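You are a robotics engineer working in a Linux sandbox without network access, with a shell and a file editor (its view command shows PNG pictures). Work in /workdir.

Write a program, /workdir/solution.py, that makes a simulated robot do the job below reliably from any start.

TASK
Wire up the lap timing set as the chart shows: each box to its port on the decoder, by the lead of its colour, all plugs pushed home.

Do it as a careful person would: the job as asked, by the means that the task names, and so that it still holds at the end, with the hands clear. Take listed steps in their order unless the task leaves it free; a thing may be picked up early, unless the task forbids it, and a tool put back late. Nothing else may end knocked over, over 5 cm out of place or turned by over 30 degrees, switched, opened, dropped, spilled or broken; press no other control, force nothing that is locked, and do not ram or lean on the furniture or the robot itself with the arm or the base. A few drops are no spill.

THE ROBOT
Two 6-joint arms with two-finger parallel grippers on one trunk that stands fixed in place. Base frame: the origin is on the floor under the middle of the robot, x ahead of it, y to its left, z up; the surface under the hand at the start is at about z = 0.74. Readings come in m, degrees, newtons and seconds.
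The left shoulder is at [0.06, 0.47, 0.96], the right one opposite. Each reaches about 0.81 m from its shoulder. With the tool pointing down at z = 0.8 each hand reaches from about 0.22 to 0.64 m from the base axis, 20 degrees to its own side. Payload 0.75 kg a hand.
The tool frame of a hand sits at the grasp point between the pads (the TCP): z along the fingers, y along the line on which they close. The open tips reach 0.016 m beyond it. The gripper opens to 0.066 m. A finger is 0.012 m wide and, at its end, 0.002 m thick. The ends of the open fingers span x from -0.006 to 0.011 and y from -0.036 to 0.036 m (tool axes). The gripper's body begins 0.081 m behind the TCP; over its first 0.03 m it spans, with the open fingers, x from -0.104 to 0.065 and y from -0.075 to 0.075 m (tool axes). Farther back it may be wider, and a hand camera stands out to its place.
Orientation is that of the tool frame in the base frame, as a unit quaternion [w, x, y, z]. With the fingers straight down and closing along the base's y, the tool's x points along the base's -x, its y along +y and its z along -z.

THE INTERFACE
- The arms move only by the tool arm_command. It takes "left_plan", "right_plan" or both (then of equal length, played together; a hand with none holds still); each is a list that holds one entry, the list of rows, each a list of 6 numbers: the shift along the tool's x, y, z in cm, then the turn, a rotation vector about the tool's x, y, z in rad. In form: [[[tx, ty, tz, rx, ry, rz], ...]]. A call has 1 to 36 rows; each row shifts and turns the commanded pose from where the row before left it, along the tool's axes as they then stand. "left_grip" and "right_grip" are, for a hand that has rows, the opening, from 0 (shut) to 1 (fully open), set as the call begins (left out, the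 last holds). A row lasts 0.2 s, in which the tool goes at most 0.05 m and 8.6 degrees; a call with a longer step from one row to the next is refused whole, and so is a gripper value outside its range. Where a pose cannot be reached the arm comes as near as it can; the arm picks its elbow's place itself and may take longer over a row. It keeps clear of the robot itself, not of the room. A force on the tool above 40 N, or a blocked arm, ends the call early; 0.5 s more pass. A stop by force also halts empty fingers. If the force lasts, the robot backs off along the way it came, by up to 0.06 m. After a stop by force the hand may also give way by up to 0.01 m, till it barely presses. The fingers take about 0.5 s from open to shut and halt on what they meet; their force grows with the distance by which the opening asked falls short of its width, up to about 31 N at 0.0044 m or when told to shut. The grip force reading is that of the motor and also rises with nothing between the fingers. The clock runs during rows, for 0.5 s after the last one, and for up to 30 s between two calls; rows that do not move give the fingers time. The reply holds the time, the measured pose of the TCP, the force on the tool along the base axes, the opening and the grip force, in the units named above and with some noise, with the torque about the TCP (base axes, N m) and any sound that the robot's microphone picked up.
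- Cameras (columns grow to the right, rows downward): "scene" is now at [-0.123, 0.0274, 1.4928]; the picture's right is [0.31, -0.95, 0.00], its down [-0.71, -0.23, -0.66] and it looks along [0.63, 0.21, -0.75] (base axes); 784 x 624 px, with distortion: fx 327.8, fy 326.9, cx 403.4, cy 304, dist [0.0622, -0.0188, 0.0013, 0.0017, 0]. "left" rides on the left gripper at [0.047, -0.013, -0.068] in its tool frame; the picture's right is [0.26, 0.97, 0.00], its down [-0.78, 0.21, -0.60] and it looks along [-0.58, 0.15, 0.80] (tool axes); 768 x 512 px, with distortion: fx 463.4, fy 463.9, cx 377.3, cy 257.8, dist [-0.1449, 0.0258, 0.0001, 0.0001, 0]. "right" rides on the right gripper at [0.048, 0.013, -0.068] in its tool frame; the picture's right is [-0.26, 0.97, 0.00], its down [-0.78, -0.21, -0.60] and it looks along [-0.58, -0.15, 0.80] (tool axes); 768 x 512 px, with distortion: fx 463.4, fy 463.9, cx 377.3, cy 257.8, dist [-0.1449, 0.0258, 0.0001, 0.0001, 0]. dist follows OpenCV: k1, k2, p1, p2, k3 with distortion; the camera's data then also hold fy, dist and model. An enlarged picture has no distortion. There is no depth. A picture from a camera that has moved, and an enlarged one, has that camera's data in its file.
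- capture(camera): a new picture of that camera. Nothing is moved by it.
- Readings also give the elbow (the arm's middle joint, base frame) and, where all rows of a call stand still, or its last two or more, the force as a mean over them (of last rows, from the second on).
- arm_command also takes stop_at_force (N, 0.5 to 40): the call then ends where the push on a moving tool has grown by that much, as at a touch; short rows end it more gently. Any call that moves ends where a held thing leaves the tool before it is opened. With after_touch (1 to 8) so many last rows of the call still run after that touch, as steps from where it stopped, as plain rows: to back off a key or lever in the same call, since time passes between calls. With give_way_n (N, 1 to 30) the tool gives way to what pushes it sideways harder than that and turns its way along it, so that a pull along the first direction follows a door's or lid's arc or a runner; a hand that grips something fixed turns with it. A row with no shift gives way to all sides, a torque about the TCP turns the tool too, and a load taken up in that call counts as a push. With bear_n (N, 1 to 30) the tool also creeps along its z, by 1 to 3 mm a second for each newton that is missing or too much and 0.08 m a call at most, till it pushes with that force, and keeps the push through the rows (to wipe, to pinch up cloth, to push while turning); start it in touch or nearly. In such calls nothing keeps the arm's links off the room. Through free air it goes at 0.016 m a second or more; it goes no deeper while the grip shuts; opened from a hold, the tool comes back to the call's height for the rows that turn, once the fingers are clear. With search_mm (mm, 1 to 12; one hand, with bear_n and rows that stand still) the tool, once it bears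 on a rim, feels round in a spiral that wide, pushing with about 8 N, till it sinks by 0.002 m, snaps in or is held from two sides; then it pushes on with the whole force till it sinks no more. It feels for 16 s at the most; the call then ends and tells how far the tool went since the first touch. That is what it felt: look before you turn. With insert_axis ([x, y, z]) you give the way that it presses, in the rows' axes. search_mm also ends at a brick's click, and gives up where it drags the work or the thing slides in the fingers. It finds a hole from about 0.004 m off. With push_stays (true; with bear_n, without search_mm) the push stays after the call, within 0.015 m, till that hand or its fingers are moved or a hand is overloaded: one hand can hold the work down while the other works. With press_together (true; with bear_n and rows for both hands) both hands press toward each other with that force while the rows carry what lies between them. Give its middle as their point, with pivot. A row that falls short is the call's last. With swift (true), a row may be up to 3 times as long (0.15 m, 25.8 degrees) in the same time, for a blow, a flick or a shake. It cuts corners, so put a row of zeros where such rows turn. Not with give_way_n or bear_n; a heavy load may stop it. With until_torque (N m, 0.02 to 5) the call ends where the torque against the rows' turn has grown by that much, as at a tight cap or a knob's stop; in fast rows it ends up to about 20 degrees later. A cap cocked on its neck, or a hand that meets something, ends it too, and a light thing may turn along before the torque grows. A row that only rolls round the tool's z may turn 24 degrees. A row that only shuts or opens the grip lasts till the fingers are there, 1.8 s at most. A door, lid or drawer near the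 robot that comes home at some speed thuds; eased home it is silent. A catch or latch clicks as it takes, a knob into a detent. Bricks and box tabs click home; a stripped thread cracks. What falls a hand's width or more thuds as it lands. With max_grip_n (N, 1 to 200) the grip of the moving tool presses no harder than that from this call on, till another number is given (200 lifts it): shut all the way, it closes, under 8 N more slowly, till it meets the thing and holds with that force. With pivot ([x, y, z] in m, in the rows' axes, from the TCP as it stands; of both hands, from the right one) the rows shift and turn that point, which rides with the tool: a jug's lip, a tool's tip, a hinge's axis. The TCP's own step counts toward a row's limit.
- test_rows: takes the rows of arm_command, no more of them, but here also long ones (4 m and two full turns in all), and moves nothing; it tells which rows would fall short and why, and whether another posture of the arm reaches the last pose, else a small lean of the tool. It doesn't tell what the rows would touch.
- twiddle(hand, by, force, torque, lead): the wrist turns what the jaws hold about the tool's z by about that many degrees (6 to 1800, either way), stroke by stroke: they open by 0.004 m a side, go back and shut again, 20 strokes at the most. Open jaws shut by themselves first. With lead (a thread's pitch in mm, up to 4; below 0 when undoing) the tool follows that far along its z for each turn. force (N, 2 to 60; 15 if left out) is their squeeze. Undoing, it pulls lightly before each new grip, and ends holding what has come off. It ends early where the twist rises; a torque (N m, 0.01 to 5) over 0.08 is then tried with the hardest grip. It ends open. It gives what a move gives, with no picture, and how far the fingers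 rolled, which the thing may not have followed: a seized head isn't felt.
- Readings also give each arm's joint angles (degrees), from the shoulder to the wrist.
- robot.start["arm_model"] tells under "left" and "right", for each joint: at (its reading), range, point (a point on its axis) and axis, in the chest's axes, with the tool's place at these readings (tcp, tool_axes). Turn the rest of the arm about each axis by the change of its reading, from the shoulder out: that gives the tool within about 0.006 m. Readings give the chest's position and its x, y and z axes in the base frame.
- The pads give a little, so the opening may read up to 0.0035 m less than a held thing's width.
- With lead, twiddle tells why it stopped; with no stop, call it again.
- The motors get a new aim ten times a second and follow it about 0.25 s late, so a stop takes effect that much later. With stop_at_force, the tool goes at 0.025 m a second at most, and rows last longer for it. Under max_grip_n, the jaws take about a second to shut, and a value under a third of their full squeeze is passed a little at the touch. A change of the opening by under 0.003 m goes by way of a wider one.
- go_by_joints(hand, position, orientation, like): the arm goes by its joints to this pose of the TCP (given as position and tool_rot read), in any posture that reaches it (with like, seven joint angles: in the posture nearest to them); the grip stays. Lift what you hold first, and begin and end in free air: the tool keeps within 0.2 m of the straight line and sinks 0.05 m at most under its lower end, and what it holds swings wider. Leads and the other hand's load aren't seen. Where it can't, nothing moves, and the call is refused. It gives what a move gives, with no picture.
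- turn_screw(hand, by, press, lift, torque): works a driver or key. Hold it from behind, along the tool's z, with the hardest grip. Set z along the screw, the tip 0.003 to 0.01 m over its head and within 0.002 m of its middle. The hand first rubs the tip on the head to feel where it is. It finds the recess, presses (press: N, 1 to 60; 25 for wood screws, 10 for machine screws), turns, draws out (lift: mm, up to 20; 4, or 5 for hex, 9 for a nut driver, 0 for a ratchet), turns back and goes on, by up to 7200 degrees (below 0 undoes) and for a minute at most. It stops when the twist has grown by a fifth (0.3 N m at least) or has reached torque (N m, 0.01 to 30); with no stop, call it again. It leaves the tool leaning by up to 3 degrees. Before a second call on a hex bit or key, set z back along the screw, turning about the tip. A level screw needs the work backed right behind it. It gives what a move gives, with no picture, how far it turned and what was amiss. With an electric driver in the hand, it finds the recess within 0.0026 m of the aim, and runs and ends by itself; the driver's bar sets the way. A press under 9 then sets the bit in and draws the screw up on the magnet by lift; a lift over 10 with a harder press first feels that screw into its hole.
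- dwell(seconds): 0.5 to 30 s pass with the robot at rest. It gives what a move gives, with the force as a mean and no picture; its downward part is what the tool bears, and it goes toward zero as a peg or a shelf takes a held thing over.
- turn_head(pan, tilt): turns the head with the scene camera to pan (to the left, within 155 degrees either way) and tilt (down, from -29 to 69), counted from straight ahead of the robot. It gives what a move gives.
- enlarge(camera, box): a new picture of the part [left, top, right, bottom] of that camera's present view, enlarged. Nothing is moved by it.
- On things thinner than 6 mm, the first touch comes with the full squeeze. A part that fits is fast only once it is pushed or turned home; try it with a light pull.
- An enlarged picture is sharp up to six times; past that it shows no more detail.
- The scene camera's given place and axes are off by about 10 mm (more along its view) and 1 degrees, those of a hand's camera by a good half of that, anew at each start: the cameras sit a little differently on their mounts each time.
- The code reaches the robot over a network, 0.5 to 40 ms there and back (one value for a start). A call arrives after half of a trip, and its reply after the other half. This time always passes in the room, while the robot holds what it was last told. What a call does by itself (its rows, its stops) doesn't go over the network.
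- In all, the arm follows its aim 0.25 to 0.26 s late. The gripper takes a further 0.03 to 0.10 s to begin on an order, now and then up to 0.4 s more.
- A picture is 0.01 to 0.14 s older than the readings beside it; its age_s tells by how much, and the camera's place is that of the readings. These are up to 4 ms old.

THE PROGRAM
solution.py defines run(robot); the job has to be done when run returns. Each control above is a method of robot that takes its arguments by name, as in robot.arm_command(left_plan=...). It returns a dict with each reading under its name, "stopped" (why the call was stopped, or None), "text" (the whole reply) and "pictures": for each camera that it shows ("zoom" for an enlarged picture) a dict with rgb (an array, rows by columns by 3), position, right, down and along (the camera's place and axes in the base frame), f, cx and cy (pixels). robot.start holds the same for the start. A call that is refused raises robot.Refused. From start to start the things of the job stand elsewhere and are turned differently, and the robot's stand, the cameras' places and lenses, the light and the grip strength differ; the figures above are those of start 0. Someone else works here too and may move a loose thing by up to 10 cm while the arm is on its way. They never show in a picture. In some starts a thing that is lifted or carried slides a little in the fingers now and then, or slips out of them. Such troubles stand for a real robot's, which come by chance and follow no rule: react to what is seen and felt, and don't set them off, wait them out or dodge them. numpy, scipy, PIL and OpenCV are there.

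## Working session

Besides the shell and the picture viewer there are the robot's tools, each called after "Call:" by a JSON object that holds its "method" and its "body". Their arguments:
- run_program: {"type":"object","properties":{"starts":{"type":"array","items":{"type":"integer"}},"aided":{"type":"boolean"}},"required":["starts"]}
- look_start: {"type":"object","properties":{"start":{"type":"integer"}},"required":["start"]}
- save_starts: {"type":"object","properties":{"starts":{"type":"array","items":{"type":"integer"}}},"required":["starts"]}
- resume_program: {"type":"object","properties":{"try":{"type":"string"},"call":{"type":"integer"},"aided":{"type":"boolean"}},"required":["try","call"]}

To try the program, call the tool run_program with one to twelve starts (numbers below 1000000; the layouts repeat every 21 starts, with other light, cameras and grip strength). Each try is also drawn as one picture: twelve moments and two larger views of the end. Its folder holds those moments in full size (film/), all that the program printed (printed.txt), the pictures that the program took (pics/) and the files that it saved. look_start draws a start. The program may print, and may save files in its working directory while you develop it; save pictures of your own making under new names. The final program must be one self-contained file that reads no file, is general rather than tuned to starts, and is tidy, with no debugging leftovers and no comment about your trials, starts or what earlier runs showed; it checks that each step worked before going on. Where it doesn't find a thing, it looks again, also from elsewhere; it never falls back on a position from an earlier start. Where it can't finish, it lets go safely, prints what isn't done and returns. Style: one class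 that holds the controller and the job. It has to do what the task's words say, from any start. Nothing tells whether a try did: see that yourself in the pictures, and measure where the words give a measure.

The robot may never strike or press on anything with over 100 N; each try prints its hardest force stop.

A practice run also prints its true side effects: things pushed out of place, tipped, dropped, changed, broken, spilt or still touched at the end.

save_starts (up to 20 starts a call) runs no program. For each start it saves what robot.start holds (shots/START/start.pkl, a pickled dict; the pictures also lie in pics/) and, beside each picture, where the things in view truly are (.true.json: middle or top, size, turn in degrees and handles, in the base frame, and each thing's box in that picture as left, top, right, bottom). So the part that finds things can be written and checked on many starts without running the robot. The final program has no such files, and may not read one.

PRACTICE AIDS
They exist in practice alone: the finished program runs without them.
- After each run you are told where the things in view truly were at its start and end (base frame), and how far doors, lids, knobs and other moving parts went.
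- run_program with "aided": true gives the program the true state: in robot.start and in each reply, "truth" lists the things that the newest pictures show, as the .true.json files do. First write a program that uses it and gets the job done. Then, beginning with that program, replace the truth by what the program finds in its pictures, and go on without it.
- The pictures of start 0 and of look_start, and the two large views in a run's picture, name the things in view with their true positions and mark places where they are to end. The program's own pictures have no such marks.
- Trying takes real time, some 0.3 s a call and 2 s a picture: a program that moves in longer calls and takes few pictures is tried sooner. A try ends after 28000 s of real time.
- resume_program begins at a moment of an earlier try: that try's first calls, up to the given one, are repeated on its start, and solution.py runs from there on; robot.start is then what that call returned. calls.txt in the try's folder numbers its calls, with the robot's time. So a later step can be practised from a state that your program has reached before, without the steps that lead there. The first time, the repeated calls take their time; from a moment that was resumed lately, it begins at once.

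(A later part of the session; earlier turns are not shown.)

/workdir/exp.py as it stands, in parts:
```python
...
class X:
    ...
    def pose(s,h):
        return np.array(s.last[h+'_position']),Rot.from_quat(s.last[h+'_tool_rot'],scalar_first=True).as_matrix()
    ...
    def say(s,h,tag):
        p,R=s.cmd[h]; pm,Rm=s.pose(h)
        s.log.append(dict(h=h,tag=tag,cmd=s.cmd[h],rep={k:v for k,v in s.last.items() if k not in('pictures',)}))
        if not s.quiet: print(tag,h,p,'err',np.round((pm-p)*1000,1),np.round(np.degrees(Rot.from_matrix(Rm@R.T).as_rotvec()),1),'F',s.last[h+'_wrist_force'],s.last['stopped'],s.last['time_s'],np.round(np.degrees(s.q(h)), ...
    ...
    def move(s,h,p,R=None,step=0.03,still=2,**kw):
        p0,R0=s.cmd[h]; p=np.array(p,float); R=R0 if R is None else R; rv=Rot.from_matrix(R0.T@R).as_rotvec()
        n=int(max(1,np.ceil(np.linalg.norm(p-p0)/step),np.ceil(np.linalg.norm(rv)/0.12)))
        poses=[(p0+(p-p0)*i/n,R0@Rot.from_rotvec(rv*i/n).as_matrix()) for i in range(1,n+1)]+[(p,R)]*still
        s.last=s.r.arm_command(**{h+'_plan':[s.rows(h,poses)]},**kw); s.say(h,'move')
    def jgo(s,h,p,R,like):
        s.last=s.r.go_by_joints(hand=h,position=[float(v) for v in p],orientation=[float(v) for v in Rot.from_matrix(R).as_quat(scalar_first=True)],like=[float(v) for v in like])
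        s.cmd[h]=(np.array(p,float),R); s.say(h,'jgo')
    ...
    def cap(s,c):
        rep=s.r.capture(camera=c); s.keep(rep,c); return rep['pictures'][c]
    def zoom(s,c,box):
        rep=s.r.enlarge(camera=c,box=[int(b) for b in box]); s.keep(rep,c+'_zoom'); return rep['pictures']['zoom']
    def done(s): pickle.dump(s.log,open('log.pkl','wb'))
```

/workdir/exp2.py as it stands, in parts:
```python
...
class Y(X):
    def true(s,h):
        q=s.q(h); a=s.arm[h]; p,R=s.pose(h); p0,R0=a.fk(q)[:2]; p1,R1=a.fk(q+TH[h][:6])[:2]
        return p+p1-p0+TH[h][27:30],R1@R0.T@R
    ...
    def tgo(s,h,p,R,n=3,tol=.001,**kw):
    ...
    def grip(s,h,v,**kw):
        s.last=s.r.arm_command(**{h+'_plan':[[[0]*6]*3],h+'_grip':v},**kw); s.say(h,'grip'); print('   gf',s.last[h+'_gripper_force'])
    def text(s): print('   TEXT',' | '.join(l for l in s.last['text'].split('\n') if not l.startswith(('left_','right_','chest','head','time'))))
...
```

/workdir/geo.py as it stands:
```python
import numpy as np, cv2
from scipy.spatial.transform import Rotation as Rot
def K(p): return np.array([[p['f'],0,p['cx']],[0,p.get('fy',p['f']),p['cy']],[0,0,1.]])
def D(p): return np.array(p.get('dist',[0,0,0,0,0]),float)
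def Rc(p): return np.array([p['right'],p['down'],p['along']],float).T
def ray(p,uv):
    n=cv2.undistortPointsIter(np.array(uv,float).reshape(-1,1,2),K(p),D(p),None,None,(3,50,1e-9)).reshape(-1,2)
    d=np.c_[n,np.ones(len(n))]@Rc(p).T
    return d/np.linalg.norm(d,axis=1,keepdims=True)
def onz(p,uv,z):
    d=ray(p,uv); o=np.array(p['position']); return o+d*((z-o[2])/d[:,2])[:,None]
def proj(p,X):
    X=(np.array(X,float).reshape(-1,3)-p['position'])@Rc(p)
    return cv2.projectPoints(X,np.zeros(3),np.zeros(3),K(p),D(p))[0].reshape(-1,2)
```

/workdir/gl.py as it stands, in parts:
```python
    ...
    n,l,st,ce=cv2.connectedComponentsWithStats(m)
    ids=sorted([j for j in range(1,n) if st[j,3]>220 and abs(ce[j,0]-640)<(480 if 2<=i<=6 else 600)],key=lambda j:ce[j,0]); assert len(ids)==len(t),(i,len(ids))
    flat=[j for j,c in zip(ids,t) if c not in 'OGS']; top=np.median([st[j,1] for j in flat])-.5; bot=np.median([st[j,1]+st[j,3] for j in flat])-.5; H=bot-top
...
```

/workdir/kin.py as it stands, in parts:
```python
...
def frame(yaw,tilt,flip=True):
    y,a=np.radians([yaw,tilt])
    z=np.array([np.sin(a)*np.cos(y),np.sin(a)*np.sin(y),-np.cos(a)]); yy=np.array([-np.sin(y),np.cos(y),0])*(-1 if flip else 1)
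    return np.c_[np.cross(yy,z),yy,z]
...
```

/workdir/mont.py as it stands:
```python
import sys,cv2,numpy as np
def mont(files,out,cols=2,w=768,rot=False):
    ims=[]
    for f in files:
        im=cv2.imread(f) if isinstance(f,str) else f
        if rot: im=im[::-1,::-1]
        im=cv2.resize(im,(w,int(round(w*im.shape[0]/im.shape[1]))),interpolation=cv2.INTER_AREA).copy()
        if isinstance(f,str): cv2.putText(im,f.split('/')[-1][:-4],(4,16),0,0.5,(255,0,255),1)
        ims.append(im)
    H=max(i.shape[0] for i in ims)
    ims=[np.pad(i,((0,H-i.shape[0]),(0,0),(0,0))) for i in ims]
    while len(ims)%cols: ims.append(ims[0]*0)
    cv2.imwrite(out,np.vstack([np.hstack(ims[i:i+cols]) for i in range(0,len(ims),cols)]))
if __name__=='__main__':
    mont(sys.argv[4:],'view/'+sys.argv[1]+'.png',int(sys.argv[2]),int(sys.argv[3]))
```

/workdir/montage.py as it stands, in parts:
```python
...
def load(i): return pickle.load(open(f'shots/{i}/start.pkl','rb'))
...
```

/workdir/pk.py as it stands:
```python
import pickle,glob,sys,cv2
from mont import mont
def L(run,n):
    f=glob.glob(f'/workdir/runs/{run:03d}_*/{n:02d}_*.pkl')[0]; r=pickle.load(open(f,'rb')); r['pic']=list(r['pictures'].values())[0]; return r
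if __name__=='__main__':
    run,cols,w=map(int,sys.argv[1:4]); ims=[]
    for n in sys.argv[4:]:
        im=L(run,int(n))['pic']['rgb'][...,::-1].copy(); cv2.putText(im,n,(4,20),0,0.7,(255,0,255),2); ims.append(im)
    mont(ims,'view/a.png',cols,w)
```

View /workdir/view/a.png

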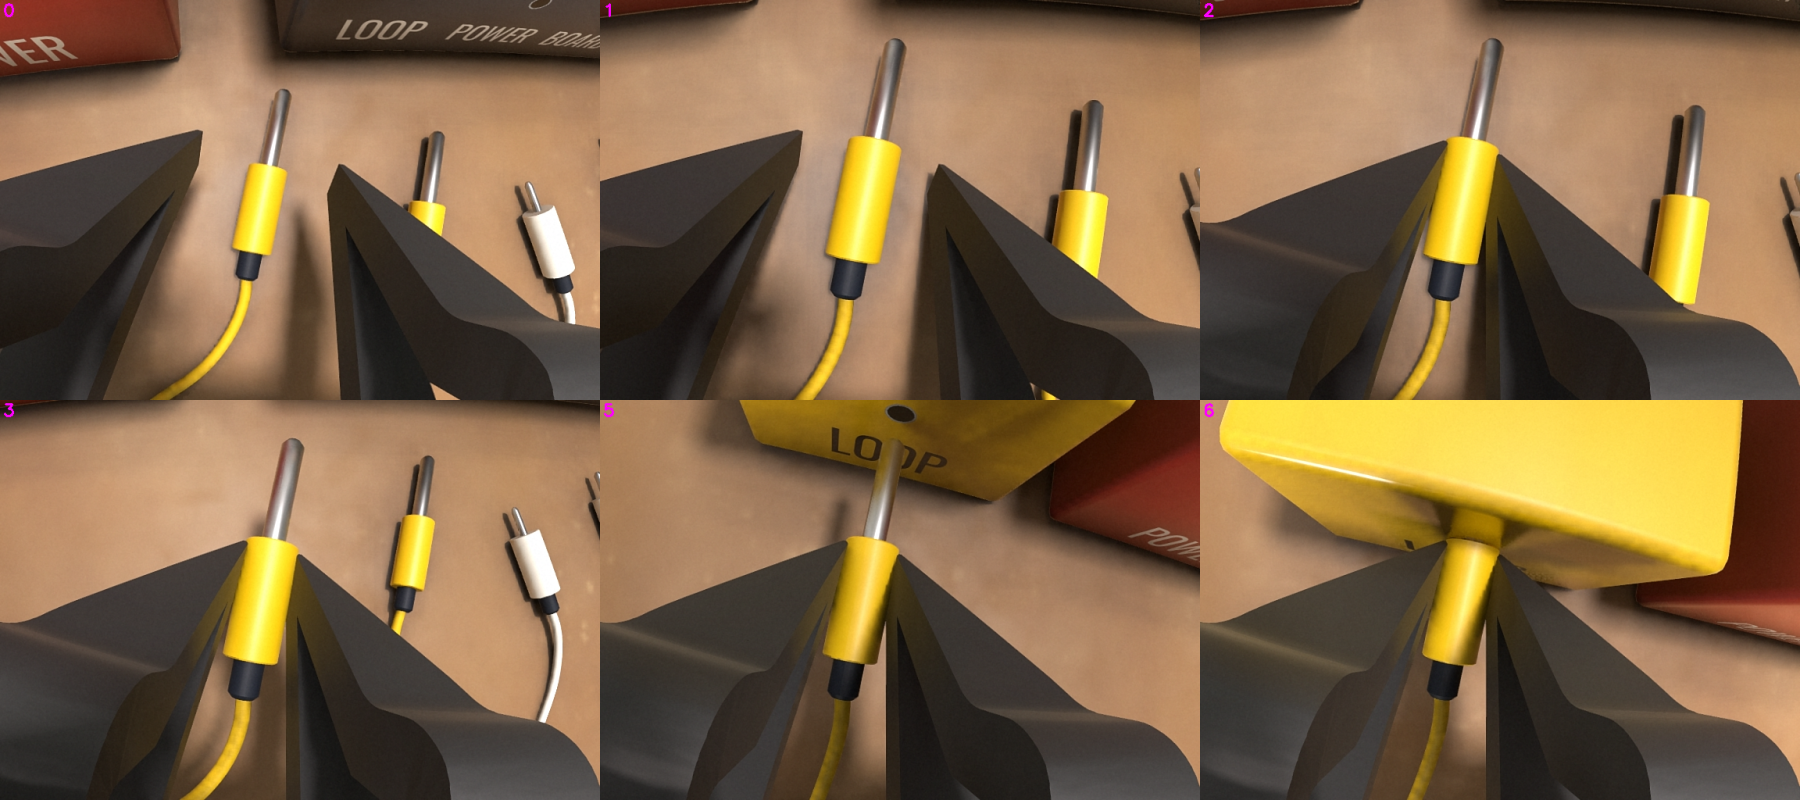

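```bash
cd /workdir
cat > solution.py <<'EOF'
import sys; sys.path.insert(0,'/workdir')
from exp2 import *
PIN=dict(yellow=.03,red=.01,blue=.009,green=.014,white=.014)
def find(j,col,near):
    T=[t for t in j.r.capture(camera='scene')['truth'] if t['name']==col+' plug']
    t=min(T,key=lambda t:np.linalg.norm(np.array(t['centre'][:2])-near[:2])); return t
def job(j,h,col,near,py,err,bear=15):
    t=find(j,col,np.array(near)); print('=====',col,t,py,err); yaw=t['yaw']+90
    d=np.array([np.cos(np.radians(yaw)),np.sin(np.radians(yaw)),0]); body=np.array(t['centre'])+(.005-PIN[col]/2)*d
    g=body-.009*d; g[2]=.755; R=frame(yaw,40); j.quiet=True
    j.tgo(h,g+[0,0,.09],R,n=1,**{h+'_grip':.5})
    j.tgo(h,g+[0,0,.025],R,n=2)
    j.tgo(h,g,R,n=3)
    j.grip(h,0); pt,Rt=j.true(h)
    tip=Rt.T@(body+(.015+PIN[col])*d-pt); ax=Rt.T@d; tip[1]=0
    j.tgo(h,g+[-.02,0,.07],R,n=1)
    R=frame(0,40); port=np.array([.527,py,.785])
    j.tgo(h,port-[.03,0,-.02]-R@tip,R,n=1)
    j.tgo(h,port+np.array(err)-[.007,0,0]-R@tip,R,n=5,tol=.0008); j.cap(h); print(find(j,col,port))
    j.quiet=False
    j.last=j.r.arm_command(**{h+'_plan':[[[0]*6]*3]},bear_n=bear,search_mm=5,insert_axis=[float(v) for v in ax]); j.say(h,'search'); j.text(); j.cmd[h]=j.pose(h)
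    pt,Rt=j.true(h); print('tip-port',pt+Rt@tip-port, j.last[h+'_mean force']); print(find(j,col,port))
    j.grip(h,.42); j.cap(h); p,R=j.cmd[h]; j.move(h,p-R[:,2]*.05); j.cap(h); print(find(j,col,port))
def run(robot):
    j=Y(robot); h='right'
    j.move('left',[0.3,0.42,1.0],frame(0,20,False))
    robot.turn_head(pan=-10,tilt=48)
    j.jgo(h,[0.42,-0.2,0.88],frame(0,40),[50,30,0,100,110,-30,110])
    job(j,h,'green',[.46,-.239],-.2684,[0,0,.002])
    job(j,h,'blue',[.399,-.131],-.1655,[0,.002,0])
    job(j,h,'green',[.449,-.177],-.0007,[0,.002,-.002])
    j.done()
EOF
```

```text
(no output)
```

Call:
{"method": "run_program", "body": {"starts": [0], "aided": true}}

```text
start 0: the program ran to its end; ended at 78 s after 73 calls; force stops 1, the hardest at 40 N; side effects: tm board lead is still touched; picture: runs/008_start0/film.png
truly, at the start (base frame, m): yellow lead middle [0.354, 0.204, 0.743]; yellow plug middle [0.48, 0.197, 0.747], turned -108.0 degrees; yellow plug middle [0.46, 0.136, 0.747], turned -108.0 degrees; red lead middle [0.273, 0.373, 0.742]; red plug middle [0.376, 0.428, 0.747], turned -78.0 degrees; red plug middle [0.389, 0.366, 0.747], turned -78.0 degrees; blue lead middle [0.282, -0.127, 0.743]; blue plug middle [0.383, -0.069, 0.746], turned -76.0 degrees; blue plug middle [0.399, -0.131, 0.746], turned -77.0 degrees; green lead middle [0.342, -0.228, 0.743]; green plug middle [0.449, -0.177, 0.747], turned -79.0 degrees; green plug middle [0.46, -0.239, 0.747], turned -80.0 degrees; white lead middle [0.344, 0.011, 0.743]; white plug middle [0.444, 0.075, 0.747], turned -73.0 degrees; white plug middle [0.462, 0.014, 0.747], turned -73.0 degrees
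truly, at the end (base frame, m): yellow lead middle [0.354, 0.204, 0.743]; yellow plug middle [0.48, 0.197, 0.747], turned -108.0 degrees; yellow plug middle [0.46, 0.136, 0.747], turned -108.0 degrees; red lead middle [0.273, 0.373, 0.742]; red plug middle [0.376, 0.428, 0.747], turned -78.0 degrees; red plug middle [0.389, 0.366, 0.747], turned -78.0 degrees; blue lead middle [0.47, -0.043, 0.8]; blue plug middle [0.422, -0.012, 0.754], turned 19.0 degrees; blue plug middle [0.513, -0.16, 0.785], turned -104.0 degrees; green lead middle [0.415, -0.14, 0.761]; green plug middle [0.512, -0.001, 0.785], turned -89.0 degrees; green plug middle [0.517, -0.268, 0.785], turned -90.0 degrees; white lead middle [0.344, 0.012, 0.743]; white plug middle [0.444, 0.075, 0.747], turned -73.0 degrees; white plug middle [0.464, 0.016, 0.747], turned -74.0 degrees; wiring chart middle [0.831, 0.016, 0.933], turned -89.0 degrees
 0.8337] err [  1.6  -1.1 -11.4] [-0.6  0.5 -0.1] F [10.9, 10.8, -9.7] None 54.4 [ 44.8  31.5 101.4 123.6 -31.   95. ] 0.0279
{'name': 'blue plug', 'centre': [0.514, -0.165, 0.786], 'size': [0.016, 0.012, 0.049], 'yaw': -90.0, 'tilt': 88, 'foot_top_z': [0.779, 0.792]}
===== green {'name': 'green plug', 'centre': [0.449, -0.176, 0.747], 'size': [0.014, 0.014, 0.054], 'yaw': -81.0, 'tilt': 90, 'foot_top_z': [0.74, 0.754]} -0.0007 [0, 0.002, -0.002]
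   true err [-0.2 -2.1 -3.7] [-0.5  0.5 -0.1]
   true err [ 1.8  2.4 15.8] [ 0.9 -0.8  0.4]
   true err [-2.3 -2.2 -3.9] [-0.4  0.6 -0.1]
   true err [-0.2 -0.4 -1.7] [-0.3  0.4  0.2]
   true err [ 1.1 -0.5 -0.8] [ 0.1  0.1 -0.4]
   true err [ 1.1 -0.6 -0.7] [-0.1 -0.1 -0.3]
   gf 31.0
   true err [-0.8 -2.2 -2.2] [-0.3  0.7 -0.1]
   true err [ 3.2 -3.3  7.7] [ 0.3 -0.2 -0.4]
   true err [-2.2 -3.2  8.3] [-0.1 -0.2 -0.3]
   true err [0.7 2.1 0.4] [ 0.1  0.1 -0. ]
   true err [1.6 1.4 0.4] [ 0.1  0.1 -0.1]
   true err [ 1.1 -0.9 -3.2] [-0.2 -0.1  0.2]
   true err [ 0.2 -1.7 -4.7] [-0.4 -0.1  0.1]
{'name': 'green plug', 'centre': [0.494, -0.001, 0.78], 'size': [0.014, 0.014, 0.054], 'yaw': -91.0, 'tilt': 90, 'foot_top_z': [0.772, 0.788]}
search right [0.4917 0.0005 0.7891] err [19.9 -0.6  0.7] [ 0.2  0.6 -0.8] F [8.5, 14.3, 0.4] stopped in row 3 (right hand): the force on the tool passed its limit at 40 N (the readings are from after the stop); the commanded pose is now the measured one 75.4 [ 54.9  60.5  50.8 140.3 -50.9  80.6] 0.0123
   TEXT right joints allow a turn about the tool's z of: [90.0, -250.0] | the right tool went since the first touch: [0.0009, 0.0003, 0.0] | stops so far: 1, the hardest at 40 N | stopped in row 3 (right hand): the force on the tool passed its limit at 40 N (the readings are from after the stop); the commanded pose is now the measured one
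tip-port [ 0.0114  0.0016 -0.0019] [-15.4, -20.81, 4.08]
{'name': 'green plug', 'centre': [0.512, 0.001, 0.785], 'size': [0.014, 0.014, 0.054], 'yaw': -92.0, 'tilt': 90, 'foot_top_z': [0.777, 0.793]}
grip right [ 0.5116 -0.0001  0.7898] err [-0.2  0.2 -0.8] [ 0.1 -0.   0.1] F [9.6, 13.7, -1.7] None 76.7 [ 54.9  60.5  51.  140.3 -50.5  80.6] 0.0275
   gf 0.1
move right [ 0.4807 -0.001   0.8291] err [ -0.1  -3.  -17. ] [-0.9  0.5  0.6] F [13.1, 20.2, -8.0] None 78.1 [ 57.2  53.5  60.1 139.3 -51.1  83.3] 0.0275
{'name': 'green plug', 'centre': [0.512, -0.001, 0.785], 'size': [0.014, 0.014, 0.054], 'yaw': -89.0, 'tilt': 91, 'foot_top_z': [0.777, 0.793]}
```

```bash
cd /workdir; grep -v "true err" runs/008_start0/printed.txt | cut -c1-330;  python3 pk.py 8 3 600 0 1 2 3 4 5 6 7 8
```

```text
move left [0.3  0.42 1.  ] err [ 0.3  1.8 -1.8] [-0.6  0.7  0.1] F [8.2, -3.9, 3.2] None 3.2 [ 14.9 -33.2 134.1  -5.   60.3  16.9] 0.066
jgo right [ 0.42 -0.2   0.88] err [ -2.3  -0.3 -15.6] [-1.4  1.6  0.4] F [6.4, 6.4, -5.9] None 7.7 [ 49.4  16.8 117.4 120.7 -34.   96. ] 0.066
===== green {'name': 'green plug', 'centre': [0.46, -0.239, 0.747], 'size': [0.014, 0.014, 0.054], 'yaw': -80.0, 'tilt': 90, 'foot_top_z': [0.74, 0.754]} -0.2684 [0, 0, 0.002]
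   gf 31.2
{'name': 'green plug', 'centre': [0.493, -0.268, 0.786], 'size': [0.014, 0.014, 0.054], 'yaw': -89.0, 'tilt': 90, 'foot_top_z': [0.779, 0.793]}
search right [ 0.4906 -0.2709  0.7973] err [23.9  0.1 -6.4] [-0.5  1.4  0.4] F [1.0, 0.1, 2.5] stopped in row 3 (right hand): it sank and bears again, or is held from two sides; the commanded pose is now the measured one 28.6 [ 30.8  30.7 112.  100.2 -18.2 108.7] 0.0123
   TEXT right joints allow a turn about the tool's z of: [60.0, -280.0] | the right tool went since the first touch: [0.0132, 0.0017, 0.0004] | heard: snap | stopped in row 3 (right hand): it sank and bears again, or is held from two sides; the commanded pose is now the measured one
tip-port [ 0.0168  0.0013 -0.0018] [-14.22, -4.38, 6.82]
{'name': 'green plug', 'centre': [0.517, -0.268, 0.785], 'size': [0.014, 0.014, 0.054], 'yaw': -90.0, 'tilt': 90, 'foot_top_z': [0.777, 0.792]}
grip right [ 0.5145 -0.2708  0.7909] err [0.3 0.1 0.2] [-0.  -0.1 -0. ] F [0.9, 1.1, 1.2] None 30.0 [ 30.8  30.7 112.   99.7 -18.2 109.3] 0.0275
   gf 0.2
move right [ 0.4838 -0.2712  0.8304] err [ 0.7 -0.8 -8. ] [-0.1  0.6 -0.1] F [11.6, 6.0, -9.0] None 31.3 [ 33.   22.9 117.8 108.4 -20.1 102.2] 0.0275
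{'name': 'green plug', 'centre': [0.517, -0.268, 0.785], 'size': [0.014, 0.014, 0.054], 'yaw': -90.0, 'tilt': 90, 'foot_top_z': [0.778, 0.792]}
===== blue {'name': 'blue plug', 'centre': [0.399, -0.131, 0.746], 'size': [0.016, 0.012, 0.049], 'yaw': -76.0, 'tilt': 89, 'foot_top_z': [0.74, 0.753]} -0.1655 [0, 0.002, 0]
   gf 30.9
{'name': 'blue plug', 'centre': [0.495, -0.163, 0.782], 'size': [0.016, 0.012, 0.049], 'yaw': -90.0, 'tilt': 89, 'foot_top_z': [0.776, 0.789]}
search right [ 0.4935 -0.1663  0.7919] err [20.6 -0.4  2.5] [-0.3  0.3  0.2] F [-1.7, -1.3, 3.3] stopped in row 3 (right hand): it sank and bears again, or is held from two sides; the commanded pose is now the measured one 51.7 [ 42.3  37.9  96.1 120.7 -28.3  96.2] 0.015
   TEXT right joints allow a turn about the tool's z of: [80.0, -270.0] | the right tool went since the first touch: [0.0052, 0.0001, -0.0001] | heard: snap | stopped in row 3 (right hand): it sank and bears again, or is held from two sides; the commanded pose is now the measured one
tip-port [0.012  0.0015 0.0007] [-16.69, -9.98, 6.77]
{'name': 'blue plug', 'centre': [0.514, -0.165, 0.786], 'size': [0.016, 0.012, 0.049], 'yaw': -91.0, 'tilt': 87, 'foot_top_z': [0.779, 0.793]}
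grip right [ 0.5141 -0.1667  0.7944] err [0.1 0.  0.1] [ 0.1 -0.1  0. ] F [0.8, 0.2, 0.7] None 53.0 [ 42.3  37.9  96.1 120.6 -28.3  96.4] 0.0279
   gf 0.1
move right [ 0.4832 -0.1673  0.8337] err [  1.6  -1.1 -11.4] [-0.6  0.5 -0.1] F [10.9, 10.8, -9.7] None 54.4 [ 44.8  31.5 101.4 123.6 -31.   95. ] 0.0279
{'name': 'blue plug', 'centre': [0.514, -0.165, 0.786], 'size': [0.016, 0.012, 0.049], 'yaw': -90.0, 'tilt': 88, 'foot_top_z': [0.779, 0.792]}
===== green {'name': 'green plug', 'centre': [0.449, -0.176, 0.747], 'size': [0.014, 0.014, 0.054], 'yaw': -81.0, 'tilt': 90, 'foot_top_z': [0.74, 0.754]} -0.0007 [0, 0.002, -0.002]
   gf 31.0
{'name': 'green plug', 'centre': [0.494, -0.001, 0.78], 'size': [0.014, 0.014, 0.054], 'yaw': -91.0, 'tilt': 90, 'foot_top_z': [0.772, 0.788]}
search right [0.4917 0.0005 0.7891] err [19.9 -0.6  0.7] [ 0.2  0.6 -0.8] F [8.5, 14.3, 0.4] stopped in row 3 (right hand): the force on the tool passed its limit at 40 N (the readings are from after the stop); the commanded pose is now the measured one 75.4 [ 54.9  60.5  50.8 140.3 -50.9  80.6] 0.0123
   TEXT right joints allow a turn about the tool's z of: [90.0, -250.0] | the right tool went since the first touch: [0.0009, 0.0003, 0.0] | stops so far: 1, the hardest at 40 N | stopped in row 3 (right hand): the force on the tool passed its limit at 40 N (the readings are from after the stop); the commanded pose is now the me
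tip-port [ 0.0114  0.0016 -0.0019] [-15.4, -20.81, 4.08]
{'name': 'green plug', 'centre': [0.512, 0.001, 0.785], 'size': [0.014, 0.014, 0.054], 'yaw': -92.0, 'tilt': 90, 'foot_top_z': [0.777, 0.793]}
grip right [ 0.5116 -0.0001  0.7898] err [-0.2  0.2 -0.8] [ 0.1 -0.   0.1] F [9.6, 13.7, -1.7] None 76.7 [ 54.9  60.5  51.  140.3 -50.5  80.6] 0.0275
   gf 0.1
move right [ 0.4807 -0.001   0.8291] err [ -0.1  -3.  -17. ] [-0.9  0.5  0.6] F [13.1, 20.2, -8.0] None 78.1 [ 57.2  53.5  60.1 139.3 -51.1  83.3] 0.0275
{'name': 'green plug', 'centre': [0.512, -0.001, 0.785], 'size': [0.014, 0.014, 0.054], 'yaw': -89.0, 'tilt': 91, 'foot_top_z': [0.777, 0.793]}
```

View /workdir/view/a.png

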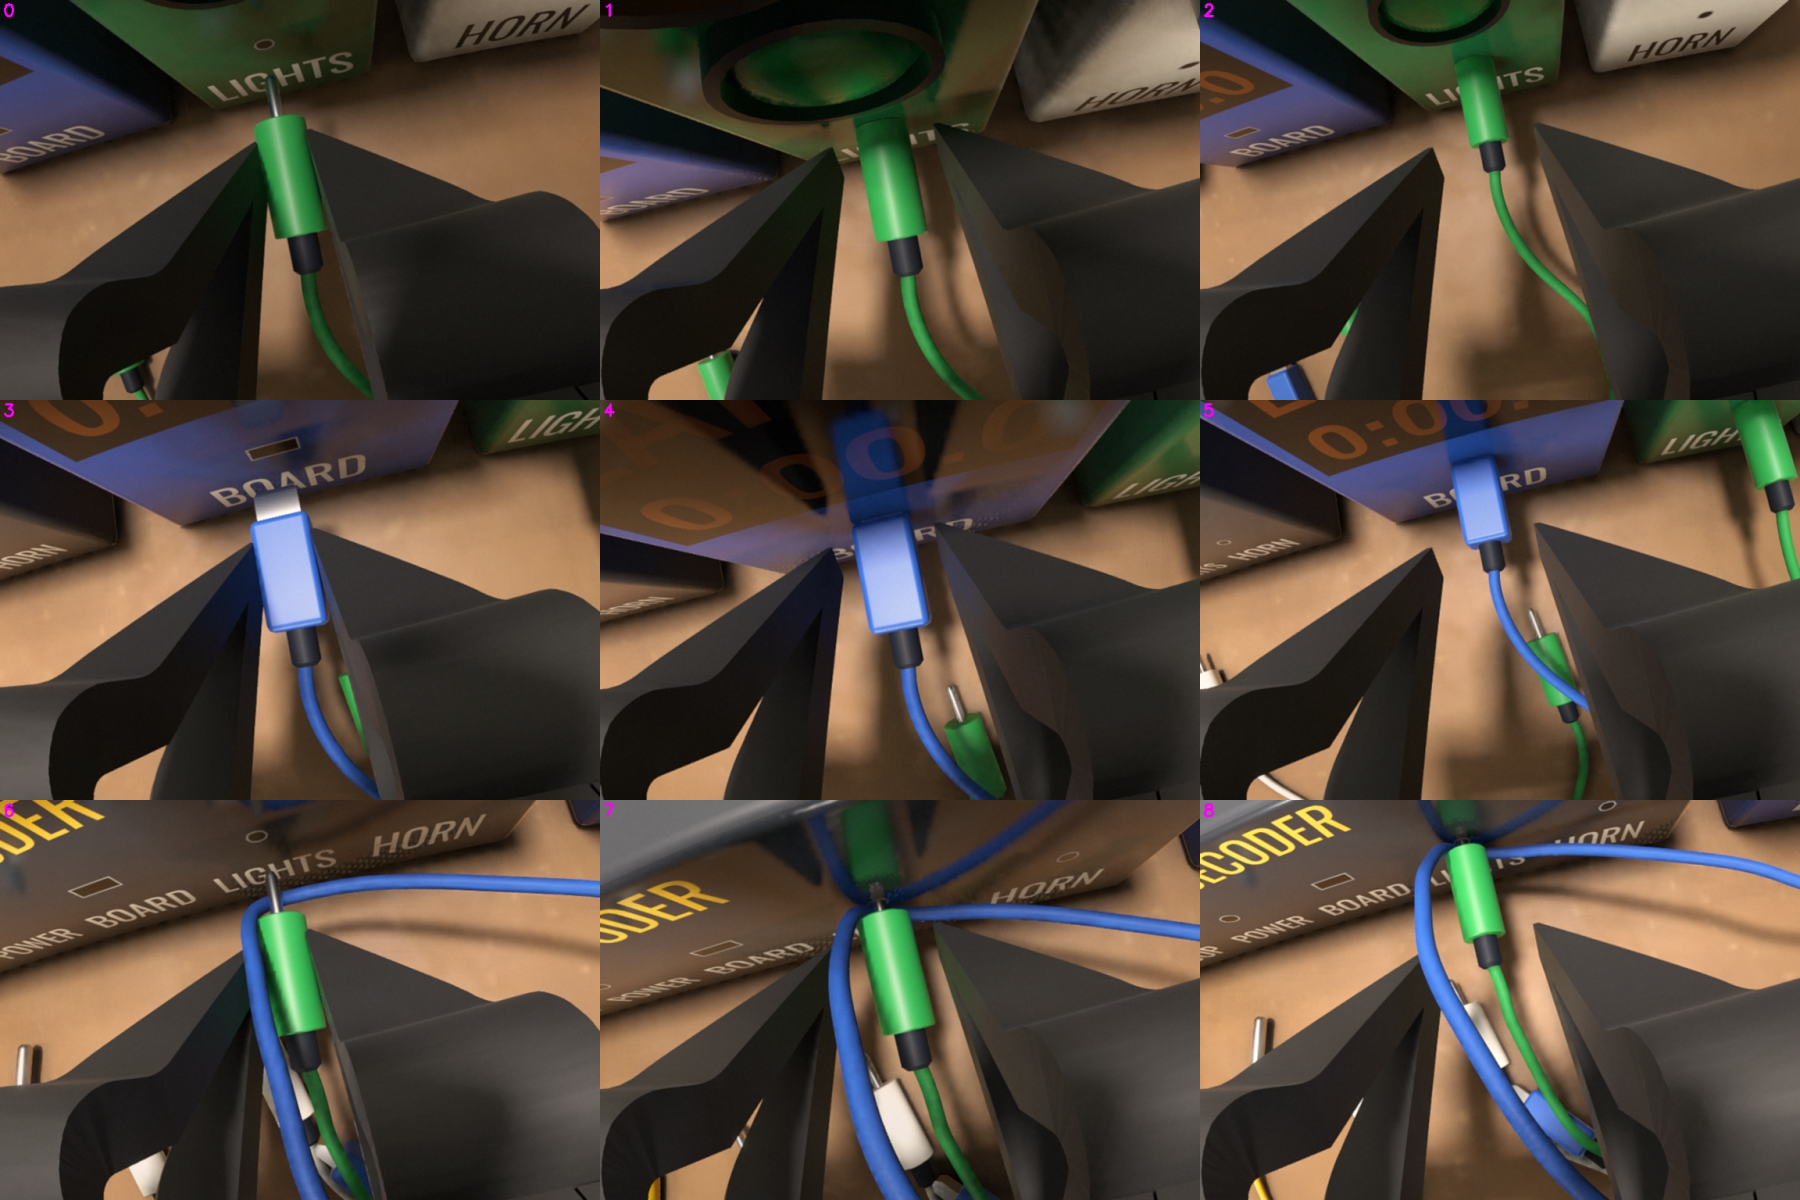

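View /workdir/runs/008_start0/film.png

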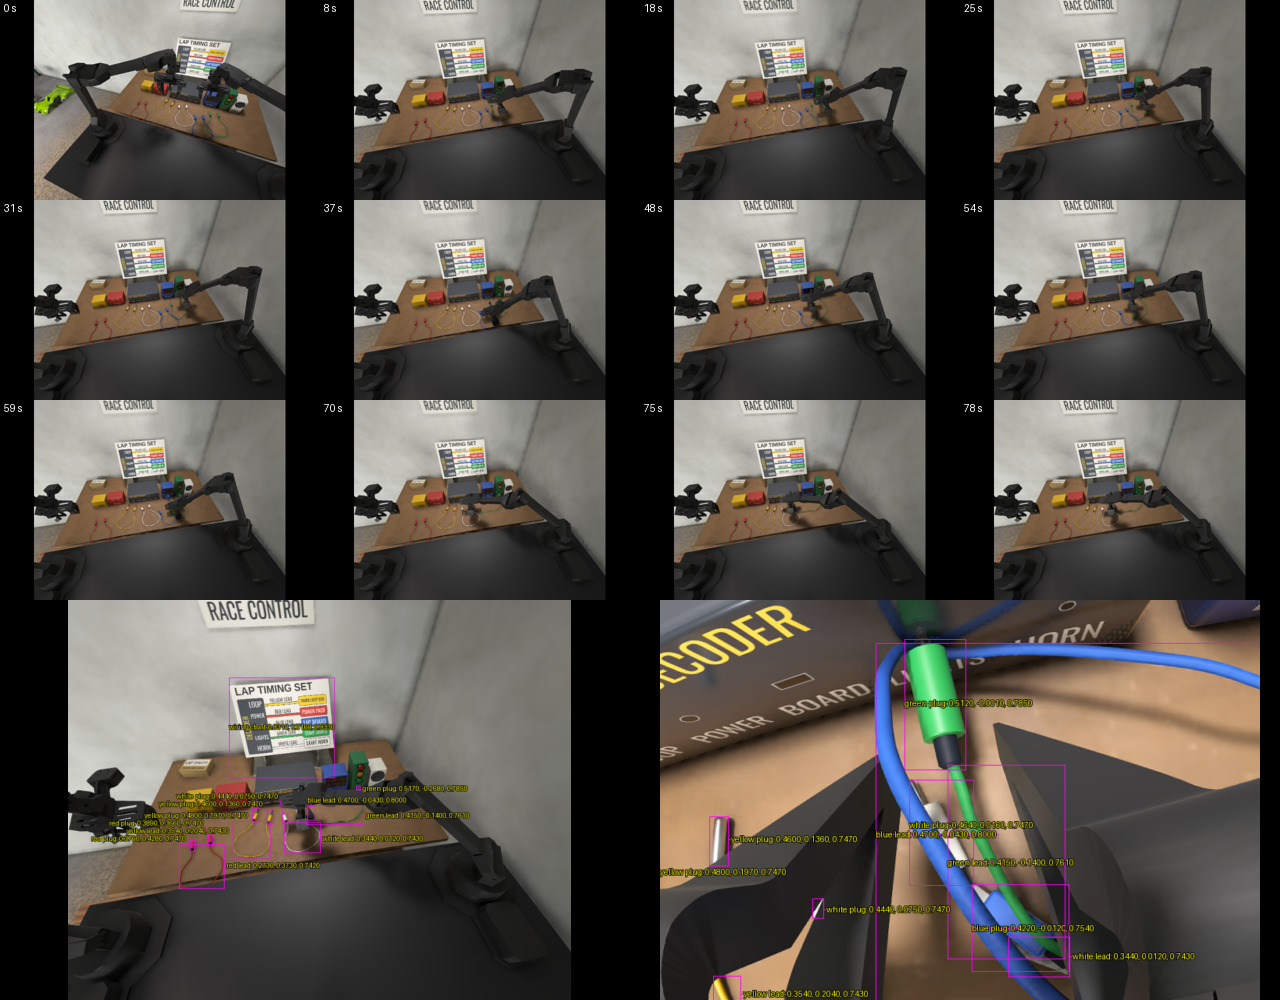

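```bash
cd /workdir
cat > lay.py <<'EOF'
import json,glob,numpy as np,cv2
from scipy.interpolate import splprep,splev
from mont import mont
COL=dict(red=(0,0,230),yellow=(0,210,230),white=(255,255,255),blue=(230,80,0),green=(0,170,0))
def truth(i):
    T={}
    for f in sorted(glob.glob(f'shots/{i}/pics/*.true.json')):
        d=json.load(open(f)); d=d if isinstance(d,list) else [v for v in d.values() if isinstance(v,list)][0]
        for t in d: T[(t['name'],tuple(t['centre']))]=t
    return list(T.values())
if __name__=='__main__':
  ims=[]
  for i in range(21):
    im=np.full((260,600,3),90,np.uint8); px=lambda p:(int(300-p[1]*550),int(260-(p[0]-.14)*550))
    for x in(.2,.3,.4,.5): cv2.line(im,px((x,1)),px((x,-1)),(110,110,110),1)
    cv2.line(im,px((0,0)),px((1,0)),(110,110,110),1)
    for t in truth(i):
        c=t['name'].split()[0]
        if t['name'].endswith('plug'):
            a=np.radians(t['yaw']+90); d=np.array([np.cos(a),np.sin(a),0])*t['size'][2]/2; cv2.arrowedLine(im,px(t['centre']-d),px(t['centre']+d),COL[c],4)
        elif t['name'].endswith('lead'):
            P=np.array(t['corners'])[:,:2]; cv2.polylines(im,[np.array([px(p) for p in P])],True,COL[c],1)
        elif 'chart' in t['name']: cv2.putText(im,f"{t['centre'][:2]} {t['yaw']}",(40,15),0,.5,(0,0,0),1)
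    cv2.putText(im,str(i),(4,18),0,.6,(255,0,255),2); ims.append(im)
  mont(ims,'view/a.png',3,600)
EOF
python3 lay.py && echo ok
```

```text
ok
```

View /workdir/view/a.png

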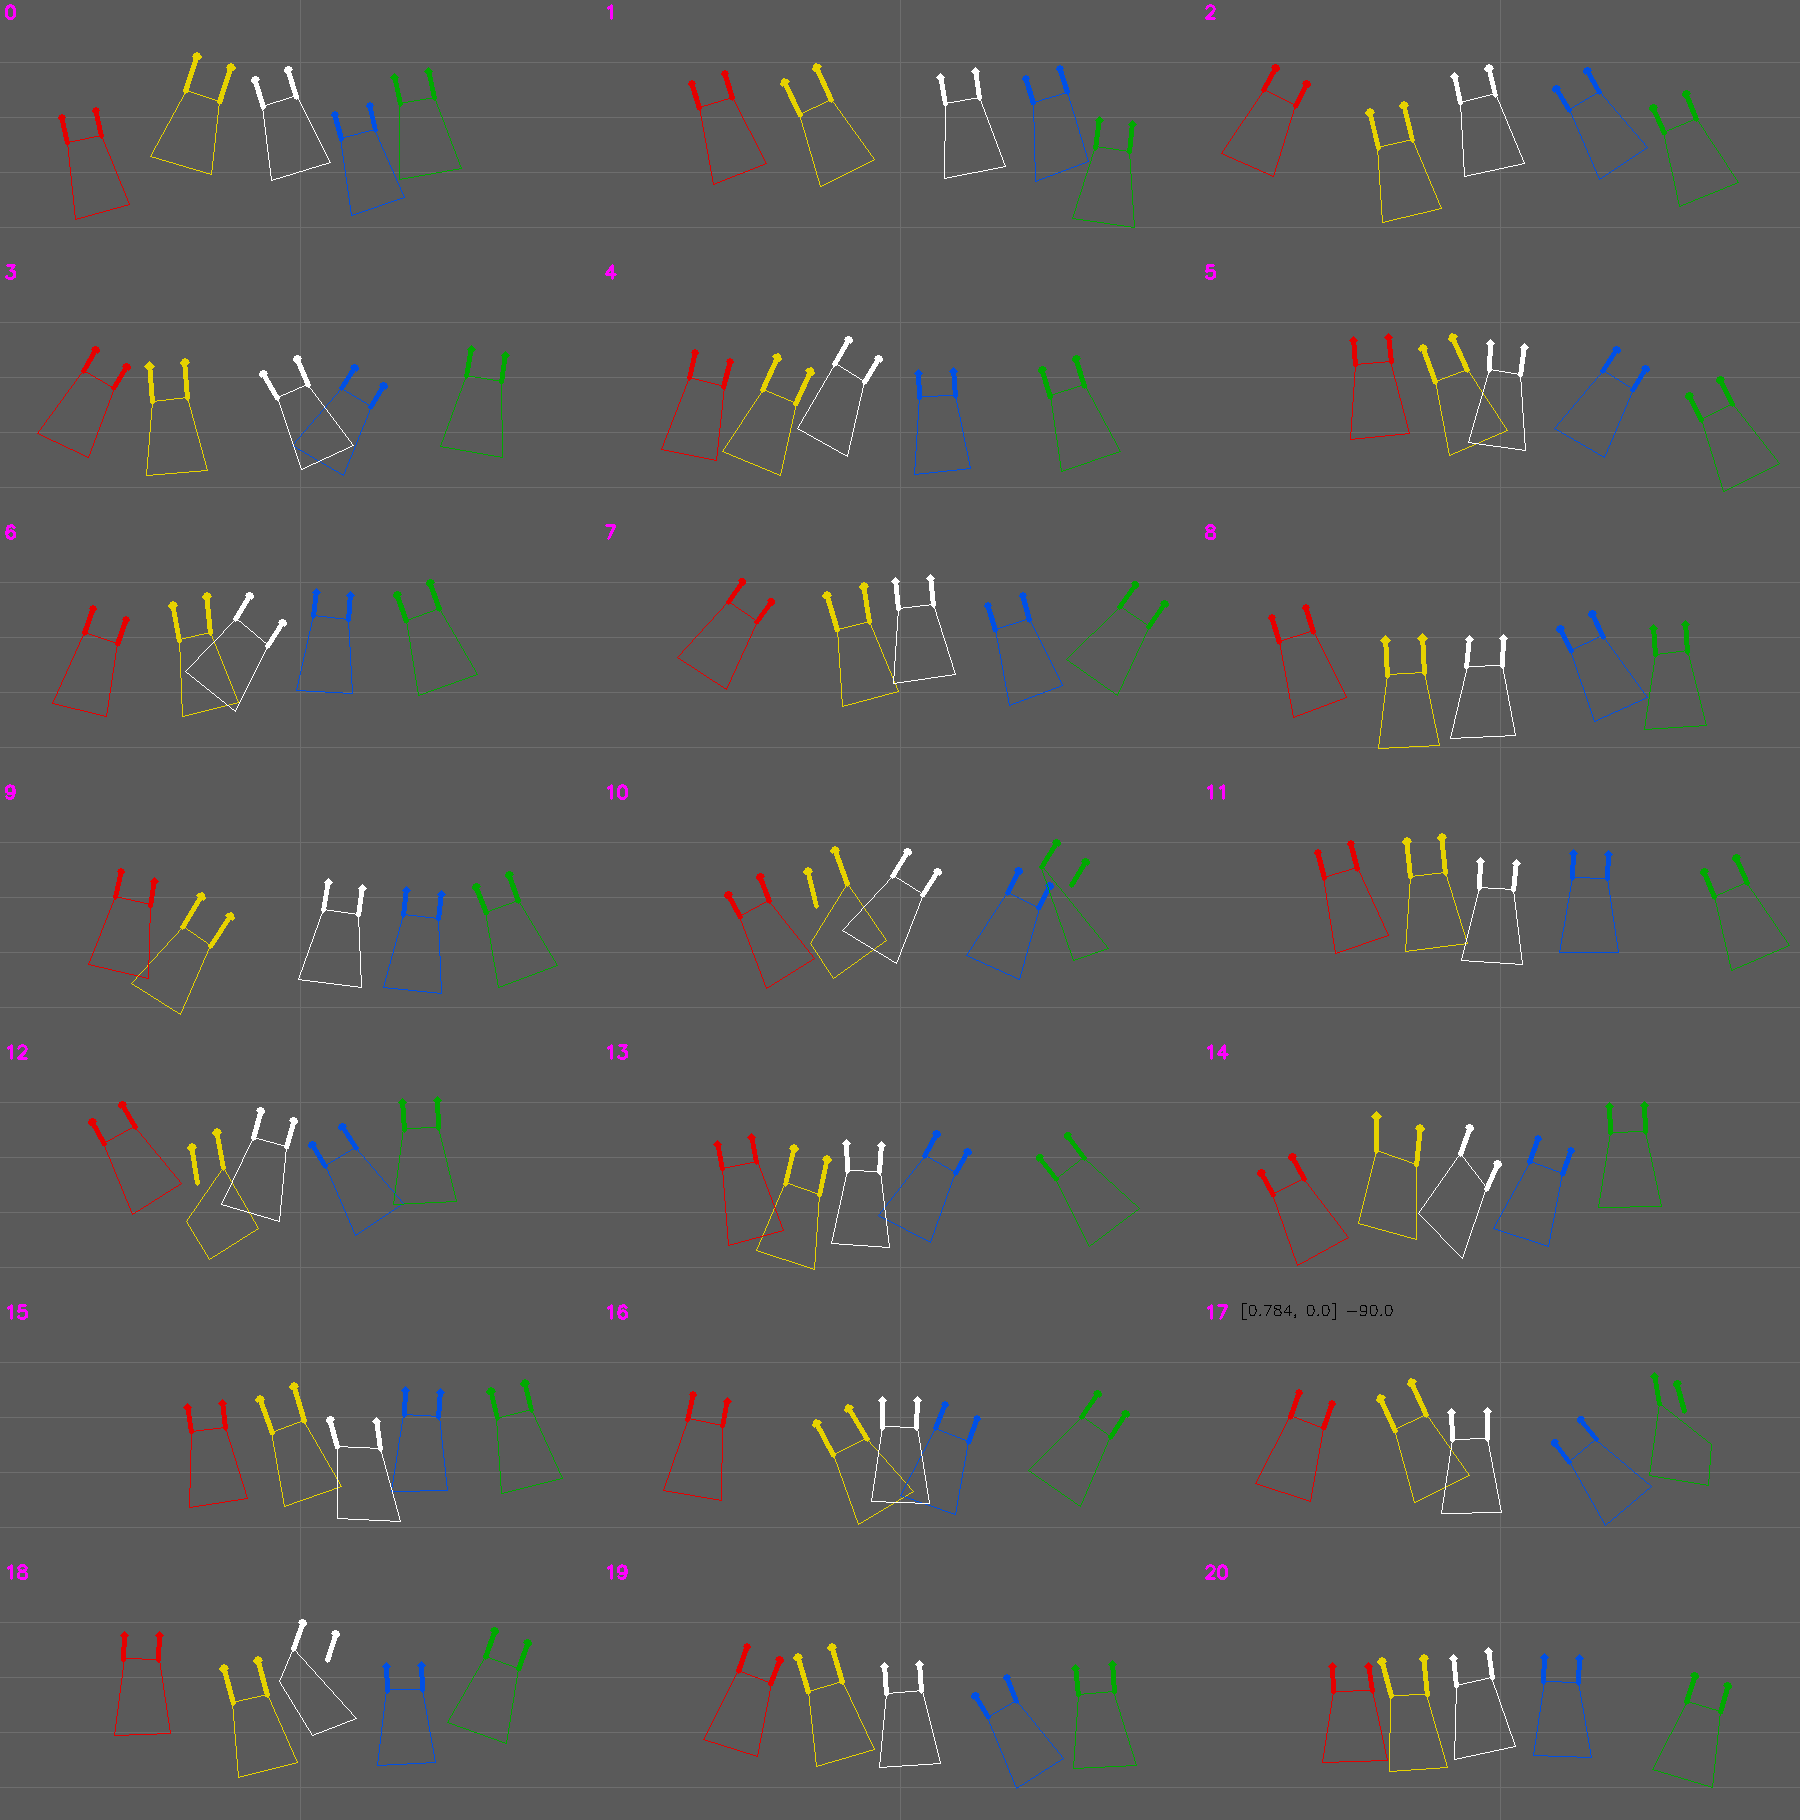

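```bash
cd /workdir
cat > solution.py <<'EOF'
import sys; sys.path.insert(0,'/workdir')
from exp import *
from geo import proj
def run(robot):
    j=X(robot); j.quiet=True
    j.move('left',[0.3,0.42,1.0],frame(0,20,False)); j.move('right',[0.3,-0.42,1.0],frame(0,20,False))
    j.jgo('left',[0.30,0.46,1.0],frame(-20,40),[20,-20,0,130,110,-30,110]); j.jgo('right',[0.30,-0.46,1.0],frame(20,40),[20,-20,0,130,110,-30,110])
    robot.turn_head(pan=0,tilt=48)
    p=j.cap('scene')
    for y in(.33,-.04,-.41):
        uv=proj(p,[[x,y+s,z] for x,z in((.27,.74),(.60,.83)) for s in(-.19,.19)]); c=(uv.min(0)+uv.max(0))/2; w=max(np.ptp(uv[:,0]),np.ptp(uv[:,1])*784/624)/2
        print(c,w); j.zoom('scene',[c[0]-w,c[1]-w*624/784,c[0]+w,c[1]+w*624/784])
    u,v=proj(p,[.79,-.02,.93])[0]; j.zoom('scene',[u-110,v-88,u+110,v+88])
    j.done()
EOF
sed -i 's/st\[j,3\]>220 and/st[j,3]>220 and st[j,4]>6000 and st[j,1]+st[j,3]<899 and/; s/assert len(ids)==len(t),(i,len(ids))/assert len(ids)==len(t),(i,st[ids])/' gl.py; python3 gl.py
```

```text
Traceback (most recent call last):
  File "/workdir/gl.py", line 11, in <module>
    ids=sorted([j for j in range(1,n) if st[j,3]>220 and st[j,4]>6000 and st[j,1]+st[j,3]<899 and abs(ce[j,0]-640)<(480 if 2<=i<=6 else 600)],key=lambda j:ce[j,0]); assert len(ids)==len(t),(i,st[ids])
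                                                                                                                                                                            ^^^^^^^^^^^^^^^^
AssertionError: (0, array([[  255,   506,    48,   315, 14208],
       [  413,   533,    74,   287, 13480],
       [  524,   532,    76,   288, 13534],
       [  640,   535,    73,   286, 13411],
       [  754,   534,    73,   286, 13432]], dtype=int32))
```

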